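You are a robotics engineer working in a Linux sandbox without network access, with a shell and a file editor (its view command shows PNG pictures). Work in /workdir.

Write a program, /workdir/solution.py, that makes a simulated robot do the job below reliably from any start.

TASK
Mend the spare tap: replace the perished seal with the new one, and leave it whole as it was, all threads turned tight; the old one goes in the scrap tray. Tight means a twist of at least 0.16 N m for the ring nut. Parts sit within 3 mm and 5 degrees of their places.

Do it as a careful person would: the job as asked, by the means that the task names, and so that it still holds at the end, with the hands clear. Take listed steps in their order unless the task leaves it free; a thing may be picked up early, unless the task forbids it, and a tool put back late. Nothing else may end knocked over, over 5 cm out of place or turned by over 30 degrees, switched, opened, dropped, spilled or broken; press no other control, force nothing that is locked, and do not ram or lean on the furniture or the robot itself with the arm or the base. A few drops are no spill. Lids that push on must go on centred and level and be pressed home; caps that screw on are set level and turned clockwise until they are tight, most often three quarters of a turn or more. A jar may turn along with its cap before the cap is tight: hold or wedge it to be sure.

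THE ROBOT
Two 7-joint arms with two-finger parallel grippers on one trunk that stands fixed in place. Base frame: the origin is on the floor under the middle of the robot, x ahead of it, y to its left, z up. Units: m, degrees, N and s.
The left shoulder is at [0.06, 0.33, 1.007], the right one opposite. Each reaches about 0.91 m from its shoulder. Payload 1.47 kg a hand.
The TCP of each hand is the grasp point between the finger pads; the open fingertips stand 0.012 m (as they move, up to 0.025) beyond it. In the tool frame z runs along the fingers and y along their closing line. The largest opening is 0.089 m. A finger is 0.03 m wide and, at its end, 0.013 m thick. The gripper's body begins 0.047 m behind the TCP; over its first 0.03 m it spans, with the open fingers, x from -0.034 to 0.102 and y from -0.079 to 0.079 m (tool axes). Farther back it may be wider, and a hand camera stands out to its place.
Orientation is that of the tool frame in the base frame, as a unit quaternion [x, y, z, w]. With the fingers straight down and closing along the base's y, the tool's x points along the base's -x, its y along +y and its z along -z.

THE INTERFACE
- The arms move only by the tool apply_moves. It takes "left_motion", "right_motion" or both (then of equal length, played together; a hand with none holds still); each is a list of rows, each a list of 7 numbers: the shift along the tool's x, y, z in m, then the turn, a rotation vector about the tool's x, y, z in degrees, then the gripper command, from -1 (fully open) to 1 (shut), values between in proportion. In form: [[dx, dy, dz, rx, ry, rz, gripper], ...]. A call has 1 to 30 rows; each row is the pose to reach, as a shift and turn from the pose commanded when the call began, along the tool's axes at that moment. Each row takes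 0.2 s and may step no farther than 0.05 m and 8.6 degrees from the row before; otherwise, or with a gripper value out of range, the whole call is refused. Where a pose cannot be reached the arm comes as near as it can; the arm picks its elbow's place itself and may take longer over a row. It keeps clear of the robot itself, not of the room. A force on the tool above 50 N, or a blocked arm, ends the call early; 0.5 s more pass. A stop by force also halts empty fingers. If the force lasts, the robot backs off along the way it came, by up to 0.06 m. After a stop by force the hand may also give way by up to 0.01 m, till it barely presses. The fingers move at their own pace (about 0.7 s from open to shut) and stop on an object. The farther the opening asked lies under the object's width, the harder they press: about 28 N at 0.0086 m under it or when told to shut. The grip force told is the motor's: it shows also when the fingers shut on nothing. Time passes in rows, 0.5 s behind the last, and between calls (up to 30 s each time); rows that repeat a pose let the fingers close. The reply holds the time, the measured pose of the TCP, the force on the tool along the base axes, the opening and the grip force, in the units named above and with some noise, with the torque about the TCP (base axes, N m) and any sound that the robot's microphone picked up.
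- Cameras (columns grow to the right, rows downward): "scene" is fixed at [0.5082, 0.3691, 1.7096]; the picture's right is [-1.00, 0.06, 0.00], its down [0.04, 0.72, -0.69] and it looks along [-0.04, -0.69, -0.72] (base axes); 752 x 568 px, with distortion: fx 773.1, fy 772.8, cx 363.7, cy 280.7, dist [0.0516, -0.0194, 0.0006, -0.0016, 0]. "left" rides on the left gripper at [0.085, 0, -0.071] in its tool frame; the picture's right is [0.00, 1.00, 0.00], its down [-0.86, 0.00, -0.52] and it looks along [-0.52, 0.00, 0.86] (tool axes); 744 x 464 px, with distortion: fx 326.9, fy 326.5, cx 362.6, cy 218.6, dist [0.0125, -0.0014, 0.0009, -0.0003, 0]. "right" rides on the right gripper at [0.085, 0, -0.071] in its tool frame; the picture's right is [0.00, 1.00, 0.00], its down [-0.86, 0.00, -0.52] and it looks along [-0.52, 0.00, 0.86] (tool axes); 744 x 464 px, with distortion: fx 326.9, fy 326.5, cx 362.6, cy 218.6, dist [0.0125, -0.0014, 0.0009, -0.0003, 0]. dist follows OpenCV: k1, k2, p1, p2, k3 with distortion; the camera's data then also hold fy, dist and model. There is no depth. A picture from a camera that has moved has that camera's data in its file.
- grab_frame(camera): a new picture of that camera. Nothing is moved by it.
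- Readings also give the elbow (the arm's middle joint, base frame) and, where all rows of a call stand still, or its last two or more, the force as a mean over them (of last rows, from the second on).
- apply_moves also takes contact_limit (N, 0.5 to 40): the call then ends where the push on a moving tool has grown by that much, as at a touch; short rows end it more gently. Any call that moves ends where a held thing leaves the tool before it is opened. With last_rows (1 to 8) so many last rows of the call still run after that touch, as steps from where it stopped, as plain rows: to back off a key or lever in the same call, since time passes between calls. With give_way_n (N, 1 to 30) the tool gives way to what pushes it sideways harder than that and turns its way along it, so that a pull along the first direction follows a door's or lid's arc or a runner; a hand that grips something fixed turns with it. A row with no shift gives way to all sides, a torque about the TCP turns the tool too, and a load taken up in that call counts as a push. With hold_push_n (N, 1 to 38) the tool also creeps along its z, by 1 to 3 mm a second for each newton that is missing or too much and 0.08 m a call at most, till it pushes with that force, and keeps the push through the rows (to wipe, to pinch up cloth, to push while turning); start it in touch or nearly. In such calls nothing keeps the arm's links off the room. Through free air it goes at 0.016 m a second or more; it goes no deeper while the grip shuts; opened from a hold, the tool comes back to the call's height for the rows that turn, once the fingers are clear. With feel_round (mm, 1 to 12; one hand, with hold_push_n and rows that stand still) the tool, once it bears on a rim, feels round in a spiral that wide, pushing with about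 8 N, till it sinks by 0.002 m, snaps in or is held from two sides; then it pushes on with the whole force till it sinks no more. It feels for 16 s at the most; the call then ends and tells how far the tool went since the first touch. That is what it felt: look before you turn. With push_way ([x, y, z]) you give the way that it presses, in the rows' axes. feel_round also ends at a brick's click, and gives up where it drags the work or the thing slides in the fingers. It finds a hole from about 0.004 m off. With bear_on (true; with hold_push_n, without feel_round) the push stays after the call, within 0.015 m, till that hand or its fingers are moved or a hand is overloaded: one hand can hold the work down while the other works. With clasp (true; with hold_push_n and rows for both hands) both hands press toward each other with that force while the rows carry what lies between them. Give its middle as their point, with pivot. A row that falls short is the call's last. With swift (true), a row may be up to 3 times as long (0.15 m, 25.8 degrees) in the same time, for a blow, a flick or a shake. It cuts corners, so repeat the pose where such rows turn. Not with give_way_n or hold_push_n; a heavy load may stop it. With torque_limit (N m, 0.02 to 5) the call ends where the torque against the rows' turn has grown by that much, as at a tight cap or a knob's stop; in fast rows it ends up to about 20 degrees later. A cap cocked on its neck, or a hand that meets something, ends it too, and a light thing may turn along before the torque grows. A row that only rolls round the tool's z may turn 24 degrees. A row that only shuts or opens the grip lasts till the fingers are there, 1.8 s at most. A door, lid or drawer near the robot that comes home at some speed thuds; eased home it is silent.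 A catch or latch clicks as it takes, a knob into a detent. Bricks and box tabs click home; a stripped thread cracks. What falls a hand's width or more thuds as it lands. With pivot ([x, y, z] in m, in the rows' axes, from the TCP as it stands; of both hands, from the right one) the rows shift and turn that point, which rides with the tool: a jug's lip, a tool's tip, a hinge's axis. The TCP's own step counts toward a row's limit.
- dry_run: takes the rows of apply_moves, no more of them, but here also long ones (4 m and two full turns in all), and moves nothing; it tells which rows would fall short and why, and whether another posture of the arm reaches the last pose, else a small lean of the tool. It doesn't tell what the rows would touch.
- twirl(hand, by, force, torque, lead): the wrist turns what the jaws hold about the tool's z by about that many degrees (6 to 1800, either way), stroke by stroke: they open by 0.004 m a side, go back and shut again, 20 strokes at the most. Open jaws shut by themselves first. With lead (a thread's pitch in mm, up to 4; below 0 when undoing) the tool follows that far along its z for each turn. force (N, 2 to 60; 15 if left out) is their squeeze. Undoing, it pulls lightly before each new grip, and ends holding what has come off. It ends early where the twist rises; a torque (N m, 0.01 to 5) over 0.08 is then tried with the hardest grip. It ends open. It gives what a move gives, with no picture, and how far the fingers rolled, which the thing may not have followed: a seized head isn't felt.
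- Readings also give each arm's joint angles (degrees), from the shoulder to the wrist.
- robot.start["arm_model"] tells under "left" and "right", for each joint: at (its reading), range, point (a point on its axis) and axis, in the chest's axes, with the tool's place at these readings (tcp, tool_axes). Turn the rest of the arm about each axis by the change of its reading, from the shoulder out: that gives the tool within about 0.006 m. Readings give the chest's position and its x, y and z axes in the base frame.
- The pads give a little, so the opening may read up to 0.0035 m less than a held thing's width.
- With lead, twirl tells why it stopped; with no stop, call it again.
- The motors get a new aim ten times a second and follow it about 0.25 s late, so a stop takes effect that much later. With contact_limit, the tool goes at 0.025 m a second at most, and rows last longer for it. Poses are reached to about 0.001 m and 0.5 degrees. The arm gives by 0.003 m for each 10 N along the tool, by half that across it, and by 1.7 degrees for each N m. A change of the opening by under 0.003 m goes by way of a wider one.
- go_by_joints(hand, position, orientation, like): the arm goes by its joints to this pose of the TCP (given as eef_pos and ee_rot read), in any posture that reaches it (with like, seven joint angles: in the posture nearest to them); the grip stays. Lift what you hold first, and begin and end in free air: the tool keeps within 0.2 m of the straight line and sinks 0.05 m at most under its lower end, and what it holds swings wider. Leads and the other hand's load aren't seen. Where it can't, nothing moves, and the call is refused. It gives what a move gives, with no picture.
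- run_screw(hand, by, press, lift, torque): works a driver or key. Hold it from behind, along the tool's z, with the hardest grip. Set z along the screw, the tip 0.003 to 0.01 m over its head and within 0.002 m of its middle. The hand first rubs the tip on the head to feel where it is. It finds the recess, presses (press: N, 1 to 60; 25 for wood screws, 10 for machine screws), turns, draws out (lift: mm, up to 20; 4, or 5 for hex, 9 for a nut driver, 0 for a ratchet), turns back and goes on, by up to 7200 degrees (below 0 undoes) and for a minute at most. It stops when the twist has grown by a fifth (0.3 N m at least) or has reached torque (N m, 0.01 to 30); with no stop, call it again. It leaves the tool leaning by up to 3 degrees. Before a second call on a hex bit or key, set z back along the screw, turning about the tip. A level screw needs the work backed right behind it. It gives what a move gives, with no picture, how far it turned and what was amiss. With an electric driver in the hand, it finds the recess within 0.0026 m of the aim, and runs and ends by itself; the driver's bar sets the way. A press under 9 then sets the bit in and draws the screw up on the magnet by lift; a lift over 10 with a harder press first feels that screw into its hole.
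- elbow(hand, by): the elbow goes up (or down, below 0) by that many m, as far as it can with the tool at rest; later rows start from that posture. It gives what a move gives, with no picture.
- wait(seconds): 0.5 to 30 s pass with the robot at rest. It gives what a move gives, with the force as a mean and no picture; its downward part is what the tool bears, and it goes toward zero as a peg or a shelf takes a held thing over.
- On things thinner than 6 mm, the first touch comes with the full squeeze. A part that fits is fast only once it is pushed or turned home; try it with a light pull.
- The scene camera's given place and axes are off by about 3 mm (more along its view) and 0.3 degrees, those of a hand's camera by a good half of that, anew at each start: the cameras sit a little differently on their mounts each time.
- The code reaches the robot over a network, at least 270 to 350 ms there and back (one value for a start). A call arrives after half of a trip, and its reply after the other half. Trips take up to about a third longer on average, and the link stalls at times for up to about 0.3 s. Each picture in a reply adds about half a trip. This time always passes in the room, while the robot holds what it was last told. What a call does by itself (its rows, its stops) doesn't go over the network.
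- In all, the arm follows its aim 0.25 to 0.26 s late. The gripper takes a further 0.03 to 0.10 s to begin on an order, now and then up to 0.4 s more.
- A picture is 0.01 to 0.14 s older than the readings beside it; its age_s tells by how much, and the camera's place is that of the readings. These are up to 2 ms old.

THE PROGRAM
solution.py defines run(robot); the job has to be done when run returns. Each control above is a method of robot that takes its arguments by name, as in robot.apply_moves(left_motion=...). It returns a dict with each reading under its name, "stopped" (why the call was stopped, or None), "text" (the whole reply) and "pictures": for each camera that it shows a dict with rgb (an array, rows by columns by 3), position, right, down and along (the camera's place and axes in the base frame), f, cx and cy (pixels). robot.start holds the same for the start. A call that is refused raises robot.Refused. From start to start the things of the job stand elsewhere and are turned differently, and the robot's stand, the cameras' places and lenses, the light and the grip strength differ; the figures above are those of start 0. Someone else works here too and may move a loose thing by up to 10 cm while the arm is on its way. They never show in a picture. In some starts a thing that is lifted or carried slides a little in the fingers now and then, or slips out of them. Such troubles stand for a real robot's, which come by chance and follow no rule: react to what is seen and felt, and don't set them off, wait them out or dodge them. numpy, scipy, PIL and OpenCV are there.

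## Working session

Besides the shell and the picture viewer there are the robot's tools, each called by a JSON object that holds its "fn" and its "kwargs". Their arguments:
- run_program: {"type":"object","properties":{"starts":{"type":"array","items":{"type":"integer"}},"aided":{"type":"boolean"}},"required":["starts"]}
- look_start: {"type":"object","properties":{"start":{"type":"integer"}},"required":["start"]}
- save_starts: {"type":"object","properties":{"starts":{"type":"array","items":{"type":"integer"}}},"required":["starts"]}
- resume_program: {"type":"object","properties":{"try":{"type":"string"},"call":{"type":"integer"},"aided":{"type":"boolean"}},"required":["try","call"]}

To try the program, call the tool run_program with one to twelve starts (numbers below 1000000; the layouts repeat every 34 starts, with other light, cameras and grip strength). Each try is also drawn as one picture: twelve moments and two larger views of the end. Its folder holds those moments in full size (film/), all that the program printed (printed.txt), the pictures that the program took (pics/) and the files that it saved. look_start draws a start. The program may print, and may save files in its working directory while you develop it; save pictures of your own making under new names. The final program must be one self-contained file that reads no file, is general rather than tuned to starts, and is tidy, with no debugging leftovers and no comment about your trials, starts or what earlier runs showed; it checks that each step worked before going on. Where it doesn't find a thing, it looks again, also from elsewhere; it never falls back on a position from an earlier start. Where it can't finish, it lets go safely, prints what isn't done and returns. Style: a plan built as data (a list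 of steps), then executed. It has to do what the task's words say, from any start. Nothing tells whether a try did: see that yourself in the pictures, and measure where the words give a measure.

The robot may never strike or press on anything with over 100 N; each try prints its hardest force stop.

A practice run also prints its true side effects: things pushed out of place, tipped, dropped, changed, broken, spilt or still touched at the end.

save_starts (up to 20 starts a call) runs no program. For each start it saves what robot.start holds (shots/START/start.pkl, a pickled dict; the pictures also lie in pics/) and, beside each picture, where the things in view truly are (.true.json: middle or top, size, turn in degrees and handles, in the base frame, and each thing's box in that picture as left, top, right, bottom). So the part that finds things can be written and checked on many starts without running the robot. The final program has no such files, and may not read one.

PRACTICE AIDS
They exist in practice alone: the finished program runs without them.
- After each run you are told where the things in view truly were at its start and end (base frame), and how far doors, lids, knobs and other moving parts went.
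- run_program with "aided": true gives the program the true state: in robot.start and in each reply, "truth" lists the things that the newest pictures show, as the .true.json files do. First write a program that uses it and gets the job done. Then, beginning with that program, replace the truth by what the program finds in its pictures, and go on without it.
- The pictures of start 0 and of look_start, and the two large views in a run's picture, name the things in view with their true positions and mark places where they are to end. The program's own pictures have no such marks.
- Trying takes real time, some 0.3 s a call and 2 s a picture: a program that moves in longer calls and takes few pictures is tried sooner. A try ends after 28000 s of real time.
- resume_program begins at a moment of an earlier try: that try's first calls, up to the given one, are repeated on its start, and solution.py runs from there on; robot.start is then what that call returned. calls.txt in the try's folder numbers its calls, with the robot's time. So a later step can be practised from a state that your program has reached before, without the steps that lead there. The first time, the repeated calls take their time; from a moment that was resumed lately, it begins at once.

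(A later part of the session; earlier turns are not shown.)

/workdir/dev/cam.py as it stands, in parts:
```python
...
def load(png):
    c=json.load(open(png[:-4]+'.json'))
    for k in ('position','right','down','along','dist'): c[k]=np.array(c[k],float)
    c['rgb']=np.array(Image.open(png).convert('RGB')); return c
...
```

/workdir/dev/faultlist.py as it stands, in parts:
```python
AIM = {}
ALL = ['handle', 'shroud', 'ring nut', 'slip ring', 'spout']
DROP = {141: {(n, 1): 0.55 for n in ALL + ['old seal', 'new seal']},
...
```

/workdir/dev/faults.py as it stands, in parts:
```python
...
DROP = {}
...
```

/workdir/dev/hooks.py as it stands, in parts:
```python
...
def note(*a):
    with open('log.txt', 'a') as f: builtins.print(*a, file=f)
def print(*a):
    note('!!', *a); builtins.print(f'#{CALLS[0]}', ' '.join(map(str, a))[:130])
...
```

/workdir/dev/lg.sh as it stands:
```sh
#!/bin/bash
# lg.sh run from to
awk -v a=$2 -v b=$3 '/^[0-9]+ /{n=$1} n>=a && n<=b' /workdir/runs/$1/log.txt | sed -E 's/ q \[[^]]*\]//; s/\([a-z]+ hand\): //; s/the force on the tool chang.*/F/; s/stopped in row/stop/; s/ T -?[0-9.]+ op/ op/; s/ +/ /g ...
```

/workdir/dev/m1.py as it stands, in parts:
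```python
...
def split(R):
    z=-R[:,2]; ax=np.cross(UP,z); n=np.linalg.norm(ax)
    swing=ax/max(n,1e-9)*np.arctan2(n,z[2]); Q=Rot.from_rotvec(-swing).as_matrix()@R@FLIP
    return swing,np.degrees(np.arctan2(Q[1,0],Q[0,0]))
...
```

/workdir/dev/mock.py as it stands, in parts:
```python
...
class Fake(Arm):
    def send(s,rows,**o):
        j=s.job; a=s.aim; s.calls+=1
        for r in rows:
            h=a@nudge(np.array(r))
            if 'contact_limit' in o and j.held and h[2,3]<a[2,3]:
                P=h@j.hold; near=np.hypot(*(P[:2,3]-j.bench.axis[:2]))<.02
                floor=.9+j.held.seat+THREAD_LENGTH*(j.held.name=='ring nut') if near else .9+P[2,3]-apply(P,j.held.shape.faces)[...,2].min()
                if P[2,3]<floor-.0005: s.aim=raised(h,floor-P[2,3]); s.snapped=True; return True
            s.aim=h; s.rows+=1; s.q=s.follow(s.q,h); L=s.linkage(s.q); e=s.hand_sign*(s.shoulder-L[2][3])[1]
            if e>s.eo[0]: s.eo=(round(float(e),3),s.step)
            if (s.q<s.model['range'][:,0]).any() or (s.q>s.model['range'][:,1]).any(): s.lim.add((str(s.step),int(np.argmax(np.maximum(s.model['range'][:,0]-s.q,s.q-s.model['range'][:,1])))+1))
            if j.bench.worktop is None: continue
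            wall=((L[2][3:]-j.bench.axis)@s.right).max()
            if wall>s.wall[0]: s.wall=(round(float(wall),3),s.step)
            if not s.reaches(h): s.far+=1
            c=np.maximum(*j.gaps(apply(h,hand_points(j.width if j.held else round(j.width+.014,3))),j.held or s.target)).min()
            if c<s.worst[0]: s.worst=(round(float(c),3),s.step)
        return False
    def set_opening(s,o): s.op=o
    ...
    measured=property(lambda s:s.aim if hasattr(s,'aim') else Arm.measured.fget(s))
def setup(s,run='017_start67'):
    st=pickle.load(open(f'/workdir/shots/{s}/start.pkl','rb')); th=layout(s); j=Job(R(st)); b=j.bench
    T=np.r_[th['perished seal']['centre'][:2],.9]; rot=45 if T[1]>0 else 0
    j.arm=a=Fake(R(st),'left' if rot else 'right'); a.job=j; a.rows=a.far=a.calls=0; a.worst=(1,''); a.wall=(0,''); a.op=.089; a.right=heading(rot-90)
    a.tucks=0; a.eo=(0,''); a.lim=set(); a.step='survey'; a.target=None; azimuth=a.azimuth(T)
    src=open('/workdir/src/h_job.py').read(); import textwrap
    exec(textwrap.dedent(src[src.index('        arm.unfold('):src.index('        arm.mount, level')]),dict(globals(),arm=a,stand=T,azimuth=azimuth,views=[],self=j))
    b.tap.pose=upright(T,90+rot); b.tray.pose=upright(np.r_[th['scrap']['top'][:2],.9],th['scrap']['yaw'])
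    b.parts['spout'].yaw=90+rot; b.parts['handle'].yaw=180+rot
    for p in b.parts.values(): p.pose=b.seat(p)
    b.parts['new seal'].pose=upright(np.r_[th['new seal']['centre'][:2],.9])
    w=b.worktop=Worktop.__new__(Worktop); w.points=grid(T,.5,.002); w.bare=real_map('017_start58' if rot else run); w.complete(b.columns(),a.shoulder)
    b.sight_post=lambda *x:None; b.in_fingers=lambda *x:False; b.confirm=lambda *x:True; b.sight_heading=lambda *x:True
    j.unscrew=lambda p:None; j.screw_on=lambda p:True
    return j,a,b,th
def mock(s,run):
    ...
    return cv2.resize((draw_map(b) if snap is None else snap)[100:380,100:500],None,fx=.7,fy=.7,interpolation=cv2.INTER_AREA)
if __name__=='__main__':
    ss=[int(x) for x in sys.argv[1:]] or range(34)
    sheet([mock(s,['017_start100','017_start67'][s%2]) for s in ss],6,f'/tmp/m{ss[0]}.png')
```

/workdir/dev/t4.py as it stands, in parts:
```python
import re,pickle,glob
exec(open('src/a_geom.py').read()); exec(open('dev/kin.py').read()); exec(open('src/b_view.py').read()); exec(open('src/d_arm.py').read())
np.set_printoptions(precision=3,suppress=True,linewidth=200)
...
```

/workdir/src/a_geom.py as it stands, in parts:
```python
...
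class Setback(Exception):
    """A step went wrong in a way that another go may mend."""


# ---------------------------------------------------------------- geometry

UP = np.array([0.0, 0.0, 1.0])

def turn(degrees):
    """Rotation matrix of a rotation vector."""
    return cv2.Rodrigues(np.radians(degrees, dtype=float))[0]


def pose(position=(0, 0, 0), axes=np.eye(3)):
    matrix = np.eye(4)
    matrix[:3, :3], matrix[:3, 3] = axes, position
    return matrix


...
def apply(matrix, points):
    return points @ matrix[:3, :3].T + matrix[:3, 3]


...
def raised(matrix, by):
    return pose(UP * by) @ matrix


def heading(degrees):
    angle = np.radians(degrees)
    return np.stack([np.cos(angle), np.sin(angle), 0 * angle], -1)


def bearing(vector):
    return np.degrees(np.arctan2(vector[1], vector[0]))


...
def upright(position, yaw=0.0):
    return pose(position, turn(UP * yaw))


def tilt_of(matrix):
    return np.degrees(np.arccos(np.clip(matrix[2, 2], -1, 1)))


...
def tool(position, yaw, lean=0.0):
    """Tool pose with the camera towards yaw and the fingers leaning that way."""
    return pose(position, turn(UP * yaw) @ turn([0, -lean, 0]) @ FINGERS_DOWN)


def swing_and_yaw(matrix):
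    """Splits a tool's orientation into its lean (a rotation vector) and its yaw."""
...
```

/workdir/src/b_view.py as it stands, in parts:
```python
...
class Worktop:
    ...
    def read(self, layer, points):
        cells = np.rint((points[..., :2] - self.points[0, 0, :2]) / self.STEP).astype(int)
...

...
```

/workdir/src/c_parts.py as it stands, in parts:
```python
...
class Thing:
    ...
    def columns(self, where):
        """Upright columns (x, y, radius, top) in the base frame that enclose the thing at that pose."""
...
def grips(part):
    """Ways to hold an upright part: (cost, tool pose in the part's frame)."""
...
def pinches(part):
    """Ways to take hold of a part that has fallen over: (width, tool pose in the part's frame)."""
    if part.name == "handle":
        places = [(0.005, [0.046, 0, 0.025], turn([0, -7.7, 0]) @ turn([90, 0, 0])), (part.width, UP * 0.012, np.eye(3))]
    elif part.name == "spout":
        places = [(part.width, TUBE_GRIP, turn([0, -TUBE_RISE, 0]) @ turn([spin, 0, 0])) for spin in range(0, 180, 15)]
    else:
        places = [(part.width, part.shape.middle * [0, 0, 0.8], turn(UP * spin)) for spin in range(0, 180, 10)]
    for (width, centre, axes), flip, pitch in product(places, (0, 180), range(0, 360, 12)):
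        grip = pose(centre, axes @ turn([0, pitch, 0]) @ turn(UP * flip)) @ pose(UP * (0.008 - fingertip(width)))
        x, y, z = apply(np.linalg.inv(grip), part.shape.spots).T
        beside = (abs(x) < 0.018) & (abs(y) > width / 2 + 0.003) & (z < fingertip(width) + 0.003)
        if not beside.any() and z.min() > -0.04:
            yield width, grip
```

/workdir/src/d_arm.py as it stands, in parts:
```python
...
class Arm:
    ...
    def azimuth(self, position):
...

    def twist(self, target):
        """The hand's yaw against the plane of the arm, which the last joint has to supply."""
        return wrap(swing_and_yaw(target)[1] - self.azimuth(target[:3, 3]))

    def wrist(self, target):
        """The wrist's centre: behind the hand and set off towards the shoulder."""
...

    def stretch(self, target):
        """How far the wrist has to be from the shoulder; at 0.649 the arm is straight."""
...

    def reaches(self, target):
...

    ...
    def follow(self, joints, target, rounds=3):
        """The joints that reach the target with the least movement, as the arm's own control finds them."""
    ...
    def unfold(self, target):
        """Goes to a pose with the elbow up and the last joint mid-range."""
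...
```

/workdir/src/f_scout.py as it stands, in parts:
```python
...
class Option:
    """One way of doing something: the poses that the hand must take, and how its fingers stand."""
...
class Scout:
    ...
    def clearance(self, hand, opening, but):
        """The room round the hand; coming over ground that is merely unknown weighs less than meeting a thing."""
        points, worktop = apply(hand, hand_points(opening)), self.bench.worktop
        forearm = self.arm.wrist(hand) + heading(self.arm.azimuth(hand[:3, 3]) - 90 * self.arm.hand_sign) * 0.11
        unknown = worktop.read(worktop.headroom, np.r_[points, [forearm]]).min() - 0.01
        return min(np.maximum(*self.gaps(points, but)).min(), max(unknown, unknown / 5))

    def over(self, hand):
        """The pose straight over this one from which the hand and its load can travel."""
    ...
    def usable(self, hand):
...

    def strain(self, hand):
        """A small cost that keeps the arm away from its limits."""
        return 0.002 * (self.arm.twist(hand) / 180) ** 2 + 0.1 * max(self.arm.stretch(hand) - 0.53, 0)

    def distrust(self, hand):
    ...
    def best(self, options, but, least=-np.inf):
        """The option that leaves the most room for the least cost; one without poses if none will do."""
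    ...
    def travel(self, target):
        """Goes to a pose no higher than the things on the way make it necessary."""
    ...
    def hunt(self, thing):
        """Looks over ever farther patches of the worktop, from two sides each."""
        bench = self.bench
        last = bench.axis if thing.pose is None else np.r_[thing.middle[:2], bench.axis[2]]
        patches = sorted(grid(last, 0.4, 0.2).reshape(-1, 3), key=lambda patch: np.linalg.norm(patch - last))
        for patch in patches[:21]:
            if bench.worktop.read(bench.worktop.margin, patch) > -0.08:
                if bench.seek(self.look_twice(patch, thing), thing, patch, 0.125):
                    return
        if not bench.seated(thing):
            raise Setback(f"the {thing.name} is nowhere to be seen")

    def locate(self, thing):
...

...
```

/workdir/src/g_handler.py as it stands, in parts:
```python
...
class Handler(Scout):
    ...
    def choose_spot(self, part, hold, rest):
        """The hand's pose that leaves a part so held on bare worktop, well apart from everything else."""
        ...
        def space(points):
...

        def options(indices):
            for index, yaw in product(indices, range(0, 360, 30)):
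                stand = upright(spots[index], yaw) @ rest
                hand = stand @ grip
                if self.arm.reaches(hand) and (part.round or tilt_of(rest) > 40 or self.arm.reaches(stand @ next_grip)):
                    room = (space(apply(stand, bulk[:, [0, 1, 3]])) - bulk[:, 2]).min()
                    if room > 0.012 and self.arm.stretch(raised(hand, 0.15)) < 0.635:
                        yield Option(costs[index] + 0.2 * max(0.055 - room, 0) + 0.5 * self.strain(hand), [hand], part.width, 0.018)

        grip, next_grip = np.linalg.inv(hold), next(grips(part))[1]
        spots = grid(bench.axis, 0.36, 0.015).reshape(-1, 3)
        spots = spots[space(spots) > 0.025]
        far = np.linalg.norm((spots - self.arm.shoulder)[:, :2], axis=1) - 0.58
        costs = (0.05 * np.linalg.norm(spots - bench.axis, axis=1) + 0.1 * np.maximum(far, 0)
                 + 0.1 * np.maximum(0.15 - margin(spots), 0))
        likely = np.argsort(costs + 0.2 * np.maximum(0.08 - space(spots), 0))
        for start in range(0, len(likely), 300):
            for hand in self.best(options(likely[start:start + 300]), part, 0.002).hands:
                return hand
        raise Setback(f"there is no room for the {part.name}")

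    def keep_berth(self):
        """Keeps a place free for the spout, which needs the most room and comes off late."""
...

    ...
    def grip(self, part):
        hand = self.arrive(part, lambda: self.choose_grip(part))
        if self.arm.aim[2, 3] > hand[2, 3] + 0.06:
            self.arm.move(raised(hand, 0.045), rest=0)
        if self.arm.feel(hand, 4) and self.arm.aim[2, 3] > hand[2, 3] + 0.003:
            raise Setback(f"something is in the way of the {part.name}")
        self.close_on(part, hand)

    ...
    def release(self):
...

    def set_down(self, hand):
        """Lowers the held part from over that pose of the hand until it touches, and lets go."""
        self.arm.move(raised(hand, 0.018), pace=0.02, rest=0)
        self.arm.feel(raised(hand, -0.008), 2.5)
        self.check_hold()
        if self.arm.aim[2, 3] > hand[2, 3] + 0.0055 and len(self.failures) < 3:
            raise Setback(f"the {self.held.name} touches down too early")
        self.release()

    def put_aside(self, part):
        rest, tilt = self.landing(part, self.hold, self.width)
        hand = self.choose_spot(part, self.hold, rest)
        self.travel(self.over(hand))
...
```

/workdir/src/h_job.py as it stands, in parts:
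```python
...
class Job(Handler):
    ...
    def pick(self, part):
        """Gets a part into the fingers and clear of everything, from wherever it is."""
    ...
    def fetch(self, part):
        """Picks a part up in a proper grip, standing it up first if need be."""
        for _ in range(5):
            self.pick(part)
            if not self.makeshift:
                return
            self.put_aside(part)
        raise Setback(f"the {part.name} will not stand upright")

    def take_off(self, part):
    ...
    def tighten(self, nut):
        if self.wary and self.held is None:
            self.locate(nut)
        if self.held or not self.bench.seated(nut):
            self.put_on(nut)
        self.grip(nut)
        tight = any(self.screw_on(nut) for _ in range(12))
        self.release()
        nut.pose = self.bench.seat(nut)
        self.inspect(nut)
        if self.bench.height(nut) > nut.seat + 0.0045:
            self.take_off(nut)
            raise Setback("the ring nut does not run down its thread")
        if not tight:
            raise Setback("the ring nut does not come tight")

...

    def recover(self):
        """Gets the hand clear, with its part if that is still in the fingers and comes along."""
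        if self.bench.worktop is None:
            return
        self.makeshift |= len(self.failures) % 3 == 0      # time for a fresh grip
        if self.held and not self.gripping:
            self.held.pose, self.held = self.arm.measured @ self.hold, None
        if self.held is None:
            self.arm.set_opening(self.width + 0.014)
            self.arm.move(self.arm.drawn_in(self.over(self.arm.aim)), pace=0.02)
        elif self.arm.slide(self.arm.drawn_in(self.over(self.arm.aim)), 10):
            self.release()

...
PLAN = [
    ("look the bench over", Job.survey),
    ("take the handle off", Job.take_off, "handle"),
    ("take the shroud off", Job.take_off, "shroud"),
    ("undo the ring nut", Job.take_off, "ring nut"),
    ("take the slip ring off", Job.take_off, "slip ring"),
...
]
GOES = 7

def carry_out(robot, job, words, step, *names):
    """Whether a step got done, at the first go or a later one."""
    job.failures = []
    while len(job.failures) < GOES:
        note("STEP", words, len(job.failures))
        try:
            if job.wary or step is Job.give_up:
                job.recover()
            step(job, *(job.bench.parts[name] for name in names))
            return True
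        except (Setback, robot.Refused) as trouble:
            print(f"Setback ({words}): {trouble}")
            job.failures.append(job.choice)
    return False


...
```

```bash
cd /workdir; export OMP_NUM_THREADS=1 OPENBLAS_NUM_THREADS=1; cat > dev/fall.py <<'E'
"""planner test for fallen parts"""
exec(open('/workdir/dev/mock.py').read().split("if __name__")[0])
def settle_down(p,rng):
    up=p.pose[2,:3]; ang=[np.degrees(np.arccos(np.clip(up@r[2,:3],-1,1))) for r in p.rests]
    if p.round:
        t=np.degrees(np.arccos(np.clip(up[2],-1,1))); k=0 if t<50 else (1 if t>135 else 2) if p.name=='shroud' else 0
    else:
        ang=np.array(ang[:4]); ang[0]+=5; k=int(np.argmin(ang))
    r=p.rests[k]; A=p.pose[:3,:3]@r[:3,:3].T
    if p.round and k==2: yaw=bearing(p.pose[:3,2])-bearing(r[:3,2])
    else: yaw=np.degrees(np.arctan2(A[1,0]-A[0,1],A[0,0]+A[1,1]))
    m=p.middle
    if k: yaw+=rng.normal()*(50 if p.name=='handle' else 10); m=m+rng.normal(size=3)*.015
    p.pose=upright(np.r_[m[:2],.9],yaw)@r
    return k
def trial(name,seed):
    rng=np.random.default_rng(seed); s=int(rng.integers(34)); j,a,b,th=setup(s,['017_start100','017_start67'][s%2]); j.keep_berth()
    order=['handle','shroud','ring nut','slip ring','spout']
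    for n in order[:order.index(name)] if name in order else order:
        q=b.parts[n]; hold=np.linalg.inv(min(grips(q),key=lambda g:g[0])[1]); q.pose=j.choose_spot(q,hold,q.rests[0])@hold
    p=b.parts[name]; hold=np.linalg.inv(next(grips(p))[1]); goal=(j.choose_spot(p,hold,p.rests[0])@hold)[:3,3]
    cols=b.columns(p)
    while True:
        k=int(rng.integers(len(p.rests))); c=b.axis+rng.random()*(goal-b.axis)+rng.normal(size=3)*.06; c[2]=.9
        P=upright(c,rng.random()*360)@p.rests[k]; pts=apply(P,p.shape.spots)
        gap=np.maximum(cdist(pts[:,:2],cols[:,:2])-cols[:,2],pts[:,2:]-cols[:,3]).min()
        if gap>0 and b.worktop.read(b.worktop.margin,pts).min()>0: break
    p.pose=P; log=[]; a.aim=tool(b.axis+[-.1,-.1,.28],0); a.q=a.follow(a.q,a.aim,10); a.step=name; a.target=p; a.worst=(1,''); a.wall=(0,'')
    cg=j.choose_grip; best=j.best; last=[None]
    def logged(*x): last[0]=best(*x); return last[0]
    def grip(part):
        h=cg(part); log.append('g%d%s'%(round(1000*j.clearance(h,j.width+.009,part)),'m'*j.makeshift)); return h
    j.choose_grip=grip
    def hunt(t): log.append('t%d>%d'%(tilt_of(t.pose),settle_down(t,rng)))
    j.hunt=hunt; res='ok'
    try: j.fetch(p)
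    except Setback as e: res=str(e)
    bad=res!='ok' or a.worst[0]<-.004 or a.wall[0]>.305
    print('BAD' if bad else '   ',name,seed,'L',s,'rest',k,'at',((c-b.axis)[:2]*100).round(),'gap %d'%(gap*1000),*log,res,'worst',a.worst[0],'wall',a.wall[0],a.lim or '',flush=True)
    return bad
if __name__=='__main__':
    n=sum(trial(sys.argv[1],i) for i in range(int(sys.argv[2]),int(sys.argv[3]))); print('bad',n)
E
(timeout 550 python3 dev/fall.py handle 0 24 > /tmp/f1.txt 2>&1 &  timeout 550 python3 dev/fall.py spout 0 14 > /tmp/f2.txt 2>&1; timeout 250 python3 dev/fall.py shroud 0 14 >> /tmp/f2.txt 2>&1; wait); cat /tmp/f1.txt /tmp/f2.txt | cut -c1-170
```

```text
    handle 0 L 28 rest 2 at [-9.  9.] gap 16 g22m t35>0 g41 ok worst 0.009 wall 0.285 {('handle', 7)}
    handle 1 L 16 rest 3 at [-7. 35.] gap 164 g14m t105>2 g15m t27>0 g4 ok worst 0.004 wall 0.186 
    handle 2 L 28 rest 0 at [-8. 13.] gap 3 g-2 ok worst 0.003 wall 0.248 {('handle', 7)}
BAD handle 3 L 27 rest 3 at [-6. 18.] gap 31 g10m t106>3 g22m t95>3 g18m t95>3 g16m t106>3 g-6m t95>3 the handle will not stand upright worst -0.007 wall 0.349 {('handle'
    handle 4 L 24 rest 4 at [13. 14.] gap 113 g7 ok worst 0.013 wall 0 
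BAD handle 5 L 22 rest 4 at [  4. -24.] gap 10 g28 ok worst 0.025 wall 0.311 {('handle', 7)}
    handle 6 L 15 rest 3 at [  9. -24.] gap 6 g27m t95>3 g19m t106>3 g14m t116>1 g39m t27>0 g23 ok worst 0.009 wall 0.29 {('handle', 7)}
    handle 7 L 32 rest 4 at [-10. -11.] gap 12 g2 ok worst 0.003 wall 0.248 {('handle', 7)}
    handle 8 L 24 rest 1 at [-3. 17.] gap 79 g22m t27>0 g-3 ok worst -0.003 wall 0.048 
    handle 9 L 14 rest 4 at [-11.  -0.] gap 9 g7 ok worst 0.007 wall 0.124 
BAD handle 10 L 26 rest 2 at [13. -7.] gap 30 g15m t28>0 g23 ok worst 0.014 wall 0.318 {('handle', 7)}
    handle 11 L 4 rest 0 at [13. -6.] gap 47 g23 ok worst 0.023 wall 0.299 {('handle', 7)}
    handle 12 L 20 rest 4 at [-12. -17.] gap 51 g28 ok worst 0.028 wall 0.288 {('handle', 7)}
    handle 13 L 30 rest 4 at [-0. 20.] gap 35 g7 ok worst 0.006 wall 0.147 
    handle 14 L 5 rest 0 at [ 11. -23.] gap 114 g61 ok worst 0.037 wall 0.299 {('handle', 7)}
    handle 15 L 31 rest 2 at [15.  6.] gap 50 g33m t28>0 g24 ok worst 0.009 wall 0.271 {('handle', 7)}
    handle 16 L 18 rest 1 at [-4. -9.] gap 4 g7m t27>0 g23 ok worst 0.005 wall 0.305 {('handle', 7)}
    handle 17 L 25 rest 4 at [ -3. -11.] gap 0 g0 ok worst 0.001 wall 0.205 {('handle', 7)}
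    handle 18 L 30 rest 3 at [-8. 27.] gap 102 g20m t105>1 g26m t35>0 g20 ok worst 0.015 wall 0.183 
BAD handle 19 L 20 rest 2 at [ -6. -18.] gap 16 g22m t28>0 g15 ok worst 0.015 wall 0.42 {('handle', 7)}
    handle 20 L 30 rest 1 at [ 5. 12.] gap 2 g-4m t30>0 g23 ok worst -0.004 wall 0.19 {('handle', 7)}
BAD handle 21 L 10 rest 1 at [-13.  -1.] gap 9 g22m t30>0 g6 ok worst 0.005 wall 0.309 {('handle', 7)}
BAD handle 22 L 26 rest 1 at [ 8. -9.] gap 1 g23m t28>0 g4 ok worst 0.004 wall 0.309 {('handle', 7)}
BAD handle 23 L 1 rest 2 at [8. 3.] gap 15 g-7m t31>0 g16 ok worst -0.007 wall 0.345 {('handle', 7)}
bad 7
    spout 0 L 28 rest 0 at [10. -5.] gap 19 g20 ok worst 0.019 wall 0.246 {('spout', 7)}
    spout 1 L 16 rest 0 at [ 8. 11.] gap 65 g28 ok worst 0.01 wall 0.152 
    spout 2 L 28 rest 0 at [ 22. -17.] gap 26 g5 ok worst 0.032 wall 0.25 {('spout', 7)}
BAD spout 3 L 27 rest 2 at [-4. 22.] gap 113 the spout is out of reach worst 1 wall 0 
BAD spout 4 L 24 rest 3 at [17.  6.] gap 15 g20m t94>2 the spout is out of reach worst 0.011 wall 0 
BAD spout 5 L 22 rest 3 at [ 4. 12.] gap 54 g28m t94>2 the spout is out of reach worst 0.017 wall 0.269 {('spout', 7)}
BAD spout 6 L 15 rest 2 at [-9. 10.] gap 2 the spout is out of reach worst 1 wall 0 
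BAD spout 7 L 32 rest 2 at [10. -1.] gap 2 the spout is out of reach worst 1 wall 0 
BAD spout 8 L 24 rest 1 at [7. 5.] gap 12 the spout is out of reach worst 1 wall 0 
BAD spout 9 L 14 rest 3 at [ 2. 11.] gap 10 g11m t85>2 the spout is out of reach worst 0.011 wall 0.154 
    spout 10 L 26 rest 0 at [-2.  9.] gap 20 g3 ok worst 0.001 wall 0.3 {('spout', 7)}
BAD spout 11 L 4 rest 0 at [-5.  9.] gap 23 g8 ok worst 0.007 wall 0.312 {('spout', 7)}
BAD spout 12 L 20 rest 1 at [11. 16.] gap 63 the spout is out of reach worst 1 wall 0 
BAD spout 13 L 30 rest 3 at [12. 12.] gap 40 g18m t88>1 the spout is out of reach worst 0.01 wall 0.165 {('spout', 7)}
bad 10
BAD shroud 0 L 28 rest 1 at [  5. -25.] gap 12 g15m t94>2 g20m g30 ok worst 0.014 wall 0.315 {('shroud', 7)}
BAD shroud 1 L 16 rest 1 at [ 11. -34.] gap 124 g18m t74>2 g20m t11>0 g40 ok worst 0.015 wall 0.329 
    shroud 2 L 28 rest 0 at [  9. -17.] gap 24 g32 ok worst 0.029 wall 0.248 {('shroud', 7)}
BAD shroud 3 L 27 rest 1 at [-4. 19.] gap 21 g6m t105>2 g11m t39>0 g19 ok worst 0.006 wall 0.391 {('shroud', 5), ('shroud', 7)}
    shroud 4 L 24 rest 2 at [  6. -11.] gap 0 g5m t23>0 g15 ok worst 0.005 wall 0.142 
BAD shroud 5 L 22 rest 1 at [ 5. 10.] gap 10 g-9m t94>2 g17m t23>0 g25 ok worst -0.01 wall 0.334 {('shroud', 5), ('shroud', 7)}
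    shroud 6 L 15 rest 2 at [5. 9.] gap 11 g0m t23>0 g20 ok worst 0.0 wall 0.252 {('shroud', 7)}
BAD shroud 7 L 32 rest 1 at [-8. 13.] gap 44 g27m t75>2 g27m t23>0 g33 ok worst 0.01 wall 0.365 {('shroud', 5), ('shroud', 6), ('shroud', 7)}
    shroud 8 L 24 rest 1 at [9. 8.] gap 38 g14m t94>2 g13m t47>0 g15 ok worst 0.012 wall 0.072 
    shroud 9 L 14 rest 2 at [-11.  10.] gap 67 g20m t11>0 g18 ok worst 0.017 wall 0.151 
BAD shroud 10 L 26 rest 2 at [-6.  6.] gap 11 g-2m g18 ok worst 0.004 wall 0.311 {('shroud', 7)}
BAD shroud 11 L 4 rest 0 at [ 13. -16.] gap 31 g16 ok worst 0.021 wall 0.307 {('shroud', 7)}
    shroud 12 L 20 rest 0 at [ 13. -26.] gap 31 g17 ok worst 0.025 wall 0.303 {('shroud', 7)}
    shroud 13 L 30 rest 2 at [-10.   1.] gap 13 g2m g23 ok worst 0.001 wall 0.194 
bad 7
```

```bash
cd /workdir; export OMP_NUM_THREADS=1 OPENBLAS_NUM_THREADS=1; python3 - <<'E'
p='dev/fall.py'; s=open(p).read()
s=s.replace("a.aim=tool(b.axis+[-.1,-.1,.28],0); a.q=a.follow(a.q,a.aim,10);","a.unfold(tool(b.axis+[-.1,-.1,.28],a.azimuth(b.axis))); a.lim=set();")
open(p,'w').write(s)
p='dev/mock.py'; s=open(p).read()
s=s.replace("if wall>s.wall[0]: s.wall=(round(float(wall),3),s.step)","if wall>s.wall[0]: s.wall=(round(float(wall),3),s.step,'j%d'%(4+((L[2][3:]-j.bench.axis)@s.right).argmax()),'l%d'%np.linalg.norm(swing_and_yaw(h)[0]),'held' if j.held else '')")
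open(p,'w').write(s)
p='dev/fall.py'; s=open(p).read()
s=s.replace("'wall',a.wall[0],a.lim or ''","*(('wall',a.wall[0],*a.wall[2:]) if a.wall[0]>.3 else ()),[x[1] for x in a.lim] or ''")
open(p,'w').write(s)
E
python3 - <<'E'
import pickle
st=pickle.load(open('/workdir/shots/5/start.pkl','rb')); print(st['arm_model']['right']['range'])
E
sed -n '/^def pinches/,/^# ---/p' src/c_parts.py | head -5
```

```text
[[-175.0, 175.0], [-116.0, 118.0], [-175.0, 175.0], [-3.0, 181.0], [-175.0, 175.0], [-95.0, 178.0], [-175.0, 175.0]]
def pinches(part):
    """Ways to take hold of a part that has fallen over: (width, tool pose in the part's frame)."""
    if part.name == "handle":
        places = [(0.005, [0.046, 0, 0.025], turn([0, -7.7, 0]) @ turn([90, 0, 0])), (part.width, UP * 0.012, np.eye(3))]
    elif part.name == "spout":
```

```bash
cd /workdir; export OMP_NUM_THREADS=1 OPENBLAS_NUM_THREADS=1; python3 - <<'E'
p='src/c_parts.py'; s=open(p).read()
old=s[s.index('    if part.name == "handle":\n        places'):s.index('    else:\n        places = [(part.width, part.shape.middle')]
new='''    if part.name == "handle":
        lever = turn([0, -8.6, 0]) @ turn([90, 0, 0])
        places = [(0.005, [x, 0, 0.018 + 0.15 * x], lever) for x in (0.042, 0.062)] + [(part.width, UP * 0.012, np.eye(3))]
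    elif part.name == "spout":
        places = [(0.022, [0.06, 0, 0.024], turn([0, -13, 0]) @ turn([spin, 0, 0])) for spin in range(0, 180, 10)]
'''
s=s.replace(old,new); open(p,'w').write(s)
p='src/f_scout.py'; s=open(p).read()
s=s.replace('''        """A small cost that keeps the arm away from its limits."""
        return 0.002 * (self.arm.twist(hand) / 180) ** 2 + 0.1 * max(self.arm.stretch(hand) - 0.53, 0)
''','''        """A small cost that keeps the arm away from its limits and the elbow in."""
        arm = self.arm
        sprawl = max(-hand[:3, 2] @ arm.outward(hand), 0)
        return 0.002 * (arm.twist(hand) / 180) ** 2 + 0.1 * max(arm.stretch(hand) - 0.53, 0) + 0.04 * sprawl ** 2
''')
s=s.replace("forearm = self.arm.wrist(hand) + heading(self.arm.azimuth(hand[:3, 3]) - 90 * self.arm.hand_sign) * 0.11","forearm = self.arm.wrist(hand) + self.arm.outward(hand) * 0.11")
open(p,'w').write(s)
p='src/d_arm.py'; s=open(p).read()
s=s.replace('''    def twist(self, target):
''','''    def outward(self, target):
        """The level direction across the plane of the arm, away from the other arm."""
        return heading(self.azimuth(target[:3, 3]) - 90 * self.hand_sign)

    def twist(self, target):
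''')
open(p,'w').write(s)
E
(timeout 550 python3 dev/fall.py handle 0 24 > /tmp/f1.txt 2>&1 &  timeout 550 python3 dev/fall.py spout 0 14 > /tmp/f2.txt 2>&1; timeout 250 python3 dev/fall.py shroud 0 14 >> /tmp/f2.txt 2>&1; wait); cat /tmp/f1.txt /tmp/f2.txt | grep -E "BAD|bad|\[[0-9]\]$|spout" | cut -c1-170
```

```text
BAD handle 3 L 27 rest 3 at [-6. 18.] gap 31 g10m t106>3 g22m t95>3 g18m t95>3 g15m t105>1 g23m t26>0 the handle will not stand upright worst 0.01 
BAD handle 10 L 26 rest 2 at [13. -7.] gap 30 g18m t28>0 g23 ok worst 0.015 wall 0.318 j7 l0  
    handle 16 L 18 rest 1 at [-4. -9.] gap 4 g8m t28>0 g14 ok worst 0.006 [7]
BAD handle 19 L 20 rest 2 at [ -6. -18.] gap 16 g23m t28>0 g15 ok worst 0.015 wall 0.316 j4 l61  
BAD handle 20 L 30 rest 1 at [ 5. 12.] gap 2 g-5m t32>0 g23 ok worst -0.005 [7]
BAD handle 21 L 10 rest 1 at [-13.  -1.] gap 9 g26m t32>0 g-6 ok worst -0.007 
    handle 22 L 26 rest 1 at [ 8. -9.] gap 1 g21m t28>0 g23 ok worst 0.023 [7]
BAD handle 23 L 1 rest 2 at [8. 3.] gap 15 g-7m t31>0 g16 ok worst -0.008 wall 0.345 j7 l20 held [7]
bad 6
    spout 0 L 28 rest 0 at [10. -5.] gap 19 g20 ok worst 0.019 
    spout 1 L 16 rest 0 at [ 8. 11.] gap 65 g28 ok worst 0.01 
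    spout 2 L 28 rest 0 at [ 22. -17.] gap 26 g5 ok worst 0.028 
BAD spout 3 L 27 rest 2 at [-4. 22.] gap 113 g18m t32>0 g22 ok worst 0.014 wall 0.325 j7 l6 held 
    spout 4 L 24 rest 3 at [17.  6.] gap 15 g21m t82>2 g4m t15>0 g21 ok worst 0.001 [7]
    spout 5 L 22 rest 3 at [ 4. 12.] gap 54 g23m t82>2 g57m t23>0 g26 ok worst 0.019 
    spout 6 L 15 rest 2 at [-9. 10.] gap 2 g40m t15>0 g24 ok worst 0.017 
BAD spout 7 L 32 rest 2 at [5. 5.] gap 10 g-12m t15>0 g59 ok worst -0.014 [7]
    spout 8 L 24 rest 1 at [7. 5.] gap 12 g2m t26>0 g21 ok worst -0.001 
    spout 9 L 14 rest 3 at [ 2. 11.] gap 10 g17m t69>2 g34m t16>0 g25 ok worst 0.011 [1, 3]
    spout 10 L 26 rest 0 at [-2.  9.] gap 20 g3 ok worst 0.001 
    spout 11 L 4 rest 0 at [-5.  9.] gap 23 g8 ok worst 0.007 
    spout 12 L 20 rest 1 at [11. 16.] gap 63 g-2m t16>0 g49 ok worst 0.015 [7]
    spout 13 L 30 rest 3 at [12. 12.] gap 40 g22m t85>1 g19m t16>0 g26 ok worst 0.01 [4]
bad 2
BAD shroud 0 L 28 rest 1 at [  5. -25.] gap 12 g17m t94>2 g14m t11>0 g34 ok worst -0.002 wall 0.317 j7 l20 held 
BAD shroud 1 L 16 rest 1 at [ 11. -34.] gap 124 g18m t74>2 g16m t11>0 g40 ok worst 0.015 wall 0.329 j7 l0 held 
BAD shroud 3 L 27 rest 1 at [-4. 19.] gap 21 g6m t105>2 g11m t39>0 g25 ok worst 0.006 wall 0.31 j4 l44  
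BAD shroud 5 L 22 rest 1 at [ 5. 10.] gap 10 g-9m t94>2 g15m t62>2 g9m t11>0 g25 ok worst -0.01 
BAD shroud 10 L 26 rest 2 at [-6.  6.] gap 11 g-2m g26 ok worst 0.004 wall 0.337 j5 l54 held [6]
bad 5
```

```bash
cd /workdir; grep -n -B4 -A2 "left the tool" runs/014_start58/log.txt | cut -c1-190 | head -12; for r in 016_start67 017_start67 017_start100 017_start58 016_start44 016_start35; do echo == $r; grep -E "Setback|!!" runs/$r/printed.txt | cut -c1-140 | head -8; done; grep -l thud runs/*/log.txt
```

```text
25-21 [54] 1  [0.5297 0.3034 1.08  ] y-135 l0 F [-0.12, 0.23, 0.0] T 0.02 op 0.0381 q [ -29  100 -131]
26-22 [56] 8 c [0.5302 0.304  1.1033] y-135 l0 F [-0.11, -0.1, -0.64] T -0.02 op 0.0381 q [ -29   96 -131] heard: pop
27-23 pic left ['held', 'handle']
28-  in hand off [-1.6744  0.1723  0.3121] tilt 0 1
29:24 [62] 18  [0.573  0.4122 1.049 ] y-61 l0 F [-0.7, 0.7, -1.3] T -0.02 op 0.0 q [-41  93 -75] heard: thud stopped in row 13 (left hand): the held thing left the tool; the commanded pose i
30-25 [64] 1  [0.5728 0.4119 1.0496] y-61 l0 F [-0.07, 0.0, -0.14] T -0.01 op 0.0517 q [-41  93 -75]
31-26 [65] 4  [0.572  0.4114 1.0826] y-61 l0 F [-0.1, -0.04, -0.15] T -0.01 op 0.0517 q [-41  88 -75]
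== 016_start67
== 017_start67
#132 Setback (take the spout off): the arm fell short
#135 Setback (take the spout off): stopped in row 4 (right hand): the arm was blocked (forearm on something outside); the commanded pos
#138 Setback (take the spout off): the arm fell short
#141 Setback (take the spout off): stopped in row 2 (right hand): the arm was blocked (forearm on something outside); the commanded pos
#144 Setback (take the spout off): the arm fell short
#147 Setback (take the spout off): stopped in row 4 (right hand): the arm was blocked (forearm on something outside); the commanded pos
#150 Setback (take the spout off): the arm fell short
#152 Setback (let go safely): stopped in row 2 (right hand): the arm was blocked (forearm on something outside); the commanded pose is 
== 017_start100
#128 Setback (take the spout off): the spout catches on the post
#130 Setback (take the spout off): there is no room for the spout
#132 Setback (take the spout off): there is no room for the spout
#134 Setback (take the spout off): there is no room for the spout
#136 Setback (take the spout off): there is no room for the spout
#138 Setback (take the spout off): there is no room for the spout
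#140 Setback (take the spout off): there is no room for the spout
#141 Setback (let go safely): there is no room for the spout
== 017_start58
#138 Setback (take the spout off): the spout catches on the post
#157 Setback (put the old seal in the scrap tray): the old seal catches on the post
#179 Setback (fit the new seal): the new seal catches on the post
#192 Setback (fit the new seal): the new seal catches on the post
#229 Setback (put the spout back): the spout catches on the post
#243 Setback (put the spout back): the spout catches on the post
#381 Setback (put the handle back): the handle catches on the post
== 016_start44
== 016_start35
runs/014_start58/log.txt
runs/018_start108/log.txt
runs/020_start141/log.txt
runs/020_start143/log.txt
```

```bash
cd /workdir; export OMP_NUM_THREADS=1 OPENBLAS_NUM_THREADS=1; python3 - <<'E'
def sub(p,*pairs):
    s=open(p).read()
    for a,b in pairs:
        assert s.count(a)==1,(p,a,s.count(a)); s=s.replace(a,b)
    open(p,'w').write(s)
sub('src/a_geom.py',('''    """A step went wrong in a way that another go may mend."""
''','''    """A step went wrong in a way that another go may mend."""


class Loss(Setback):
    """A thing was searched for all over the bench, in vain."""
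'''))
sub('src/f_scout.py',('raise Setback(f"the {thing.name} is nowhere','raise Loss(f"the {thing.name} is nowhere'))
sub('src/g_handler.py',('''                hand = stand @ grip
                if self.arm.reaches(hand) and (part.round or tilt_of(rest) > 40 or self.arm.reaches(stand @ next_grip)):
                    room = (space(apply(stand, bulk[:, [0, 1, 3]])) - bulk[:, 2]).min()
                    if room > 0.012 and self.arm.stretch(raised(hand, 0.15)) < 0.635:
                        yield Option(costs[index] + 0.2 * max(0.055 - room, 0) + 0.5 * self.strain(hand), [hand], part.width, 0.018)

        grip, next_grip = np.linalg.inv(hold), next(grips(part))[1]
''','''                hands = [stand @ grip]
                if not part.round and tilt_of(rest) < 40:
                    hands.append(upright(stand[:3, 3], bearing(stand[:3, 0])) @ part.rests[0] @ next_grip)
                if all(map(self.arm.reaches, hands)) and self.arm.stretch(raised(hands[0], 0.15)) < 0.635:
                    room = (space(apply(stand, bulk[:, [0, 1, 3]])) - bulk[:, 2]).min()
                    if room > 0.012:
                        cost = costs[index] + 0.2 * max(roomy - room, 0) + 0.5 * self.strain(hands[0])
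                        yield Option(cost, hands, part.width, 0.018)

        grip, next_grip = np.linalg.inv(hold), next(grips(part))[1]
        roomy = 0.055 if tilt_of(rest) < 40 else 0.11
'''),
("np.maximum(0.08 - space(spots), 0))","np.maximum(roomy + 0.025 - space(spots), 0))"),
('''        if self.arm.aim[2, 3] > hand[2, 3] + 0.06:
''','''        if self.arm.aim[2, 3] > hand[2, 3] + 0.06 and self.clearance(hand, self.width + 0.018, part) > 0:
'''))
sub('src/h_job.py',('''        self.pick(part)
        self.put_aside(part)

''','''        self.pick(part)
        self.put_aside(part)
        if part.tipped:
            raise Setback(f"the {part.name} is not standing up")

'''),
('''        if self.wary and self.held is None:
            self.locate(nut)
''',''),
('''    def recover(self):
        """Gets the hand clear, with its part if that is still in the fingers and comes along."""
''','''    def recover(self, part=None):
        """Gets the hand clear, with its part if that is still in the fingers and comes along; else finds the part."""
'''),
('''10):
            self.release()
''','''10):
            self.release()
        if part and self.held is None:
            self.locate(part)
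'''),
('GOES = 7','GOES = 10'),
('''    job.failures = []
''','''    job.failures, parts = [], [job.bench.parts[name] for name in names]
'''),
('''                job.recover()
            step(job, *(job.bench.parts[name] for name in names))
''','''                job.recover(*parts)
            step(job, *parts)
'''),
("job.failures.append(job.choice)","job.failures += [job.choice] * (5 if isinstance(trouble, Loss) else 1)"))
E
cat >> dev/faults.py <<'E'
_dice = np.random.default_rng(START)
def drill(job, part):
    job.fetch(part)
    if not job.wary:
        hand = job.choose_spot(part, job.hold, part.rests[0])
        for _ in range(50):
            h = job.over(pose(hand[:3, 3], turn(heading(_dice.random() * 360) * 45) @ hand[:3, :3]))
            if job.usable(h) and job.strain(h) < 0.012 and job.clearance(h, job.width, part) > 0.01: break
        job.travel(h); note('INDUCED drop'); job.arm.set_opening(job.width + 0.02); job.arm.set_opening(0)
        raise Setback('induced drop')
    job.put_aside(part)
for _after, _name, _n in DRILL.get(START, []):
    _k = [w for w, *_ in PLAN].index(_after) + 1
    if _name is None: del PLAN[_k:-1]
    else: PLAN[_k:_k] = [('drill ' + _name, drill, _name)] * _n
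E
cat > dev/faultlist.py <<'E'
AIM = {}; DROP = {}
DRILL = {145: [('take the shroud off', None, 0), ('take the handle off', 'handle', 3), ('take the shroud off', 'shroud', 2)],
         147: [('take the spout off', 'spout', 2)]}
E
python3 dev/mock.py 5 24 | cut -c1-200; ./build.sh dev/hooks.py dev/faults.py
```

```text
5 rows 1325 far 0 tucks 4 elbow 0.025 wall (0.33, ('put_on', ['slip ring']), 'j7', 'l0', 'held')  worst (0.001, ('put_on', ['handle'])) t 30.7 []
24 rows 1336 far 0 tucks 7 elbow 0.024 wall (0.196, ('scrap', ['old seal']), 'j7', 'l45', 'held')  worst (0.001, ('put_on', ['handle'])) t 30.2 []
1820 solution.py
```

{"fn": "run_program", "kwargs": {"starts": [145,147], "aided": true}}

```text
start 145: the program ran to its end; ended at 313 s after 91 calls; force stops 0; side effects: none; picture: runs/021_start145/film.png
truly, at the start (base frame, m): new seal middle [0.44, -0.263, 0.904], turned 137.0 degrees; swivel spout middle [0.54, -0.096, 1.0], turned -90.0 degrees; slip ring middle [0.54, -0.159, 1.014], turned -90.0 degrees; tap shroud middle [0.54, -0.16, 1.036], turned -90.0 degrees; tap handle middle [0.506, -0.16, 1.07], turned -90.0 degrees; perished seal middle [0.54, -0.16, 0.964], turned -90.0 degrees; scrap top [0.567, -0.345, 0.904], turned -65.0 degrees
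truly, at the end (base frame, m): new seal middle [0.44, -0.263, 0.904], turned 137.0 degrees; swivel spout middle [0.54, -0.096, 1.0], turned -90.0 degrees; slip ring middle [0.54, -0.159, 1.014], turned -90.0 degrees; tap shroud middle [0.54, -0.16, 1.036], turned -90.0 degrees; tap handle middle [0.771, -0.449, 0.912], turned -167.0 degrees; perished seal middle [0.54, -0.16, 0.964], turned -90.0 degrees; scrap top [0.567, -0.345, 0.904], turned -65.0 degrees; scrap tray middle [0.567, -0.345, 0.911], turned -65.0 degrees
truly, parts that move: kettle switch turns from 0 (shut) to 14 (open) degrees: 0 at the start, 0 to 0 on the way, 0 at the end; kettle lid turns from 0 (shut) to 82 (open) degrees: -0 at the start, -0 to -0 on the way, -0 at the end; kitchen scale tare button slides from 0 (shut) to 2 (open) mm: -0 at the start, -0 to -0 on the way, -0 at the end
#39 Setback (drill handle): induced drop
#55 Setback (drill handle): the handle is out of reach
#58 Setback (drill handle): the handle is out of reach
#65 Setback (drill handle): something is in the way of the handle
#68 Setback (drill handle): the handle is out of reach
#71 Setback (drill handle): the handle is out of reach
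#79 Setback (drill handle): the handle is out of reach
#82 Setback (drill handle): the handle is out of reach
#85 Setback (drill handle): the handle is out of reach
#88 Setback (drill handle): the handle is out of reach
#91 Not done: drill handle; drill handle; drill handle; take the shroud off; drill shroud; drill shroud; take the hand away

start 147: the program ran to its end; ended at 1228 s after 479 calls; force stops 0; side effects: none; picture: runs/021_start147/film.png
truly, at the start (base frame, m): new seal middle [0.473, -0.191, 0.904], turned 39.0 degrees; swivel spout middle [0.54, 0.004, 1.0], turned -90.0 degrees; slip ring middle [0.54, -0.059, 1.014], turned -90.0 degrees; tap shroud middle [0.54, -0.06, 1.036], turned -90.0 degrees; tap handle middle [0.506, -0.06, 1.07], turned -90.0 degrees; perished seal middle [0.54, -0.06, 0.964], turned -90.0 degrees; scrap top [0.613, -0.222, 0.904], turned -116.0 degrees
truly, at the end (base frame, m): new seal middle [0.54, -0.06, 0.964], turned 115.0 degrees; swivel spout middle [0.539, 0.004, 1.001], turned -89.0 degrees; slip ring middle [0.54, -0.06, 1.014], turned -46.0 degrees; tap shroud middle [0.54, -0.06, 1.036], turned -120.0 degrees; tap handle middle [0.506, -0.06, 1.07], turned -89.0 degrees; perished seal middle [0.614, -0.221, 0.908], turned -150.0 degrees; scrap top [0.613, -0.222, 0.904], turned -116.0 degrees; scrap tray middle [0.613, -0.222, 0.911], turned -116.0 degrees
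truly, parts that move: kettle switch turns from 0 (shut) to 14 (open) degrees: 0 at the start, 0 to 0 on the way, 0 at the end; kettle lid turns from 0 (shut) to 82 (open) degrees: -0 at the start, -0 to -0 on the way, -0 at the end; kitchen scale tare button slides from 0 (shut) to 2 (open) mm: -0 at the start, -0 to -0 on the way, -0 at the end; left pan cupboard door turns from 0 (shut) to 108 (open) degrees: 0 at the start, 0 to 0 on the way, 0 at the end; right pan cupboard door turns from 0 (shut) to 108 (open) degrees: 0 at the start, 0 to 0 on the way, 0 at the end; middle cupboard drawer slides from 0 (shut) to 473 (open) mm: 0 at the start, 0 to 0 on the way, 0 at the end
#139 Setback (drill spout): induced drop
#174 Setback (drill spout): induced drop
#199 Setback (drill spout): stopped in row 4 (right hand): the arm was blocked (forearm on something outside); the commanded pose is no
#239 Setback (drill spout): stopped in row 4 (right hand): the arm was blocked (forearm on something outside); the commanded pose is no
#332 Setback (put the slip ring back): the fingers missed the slip ring
#479 The tap is mended.
```

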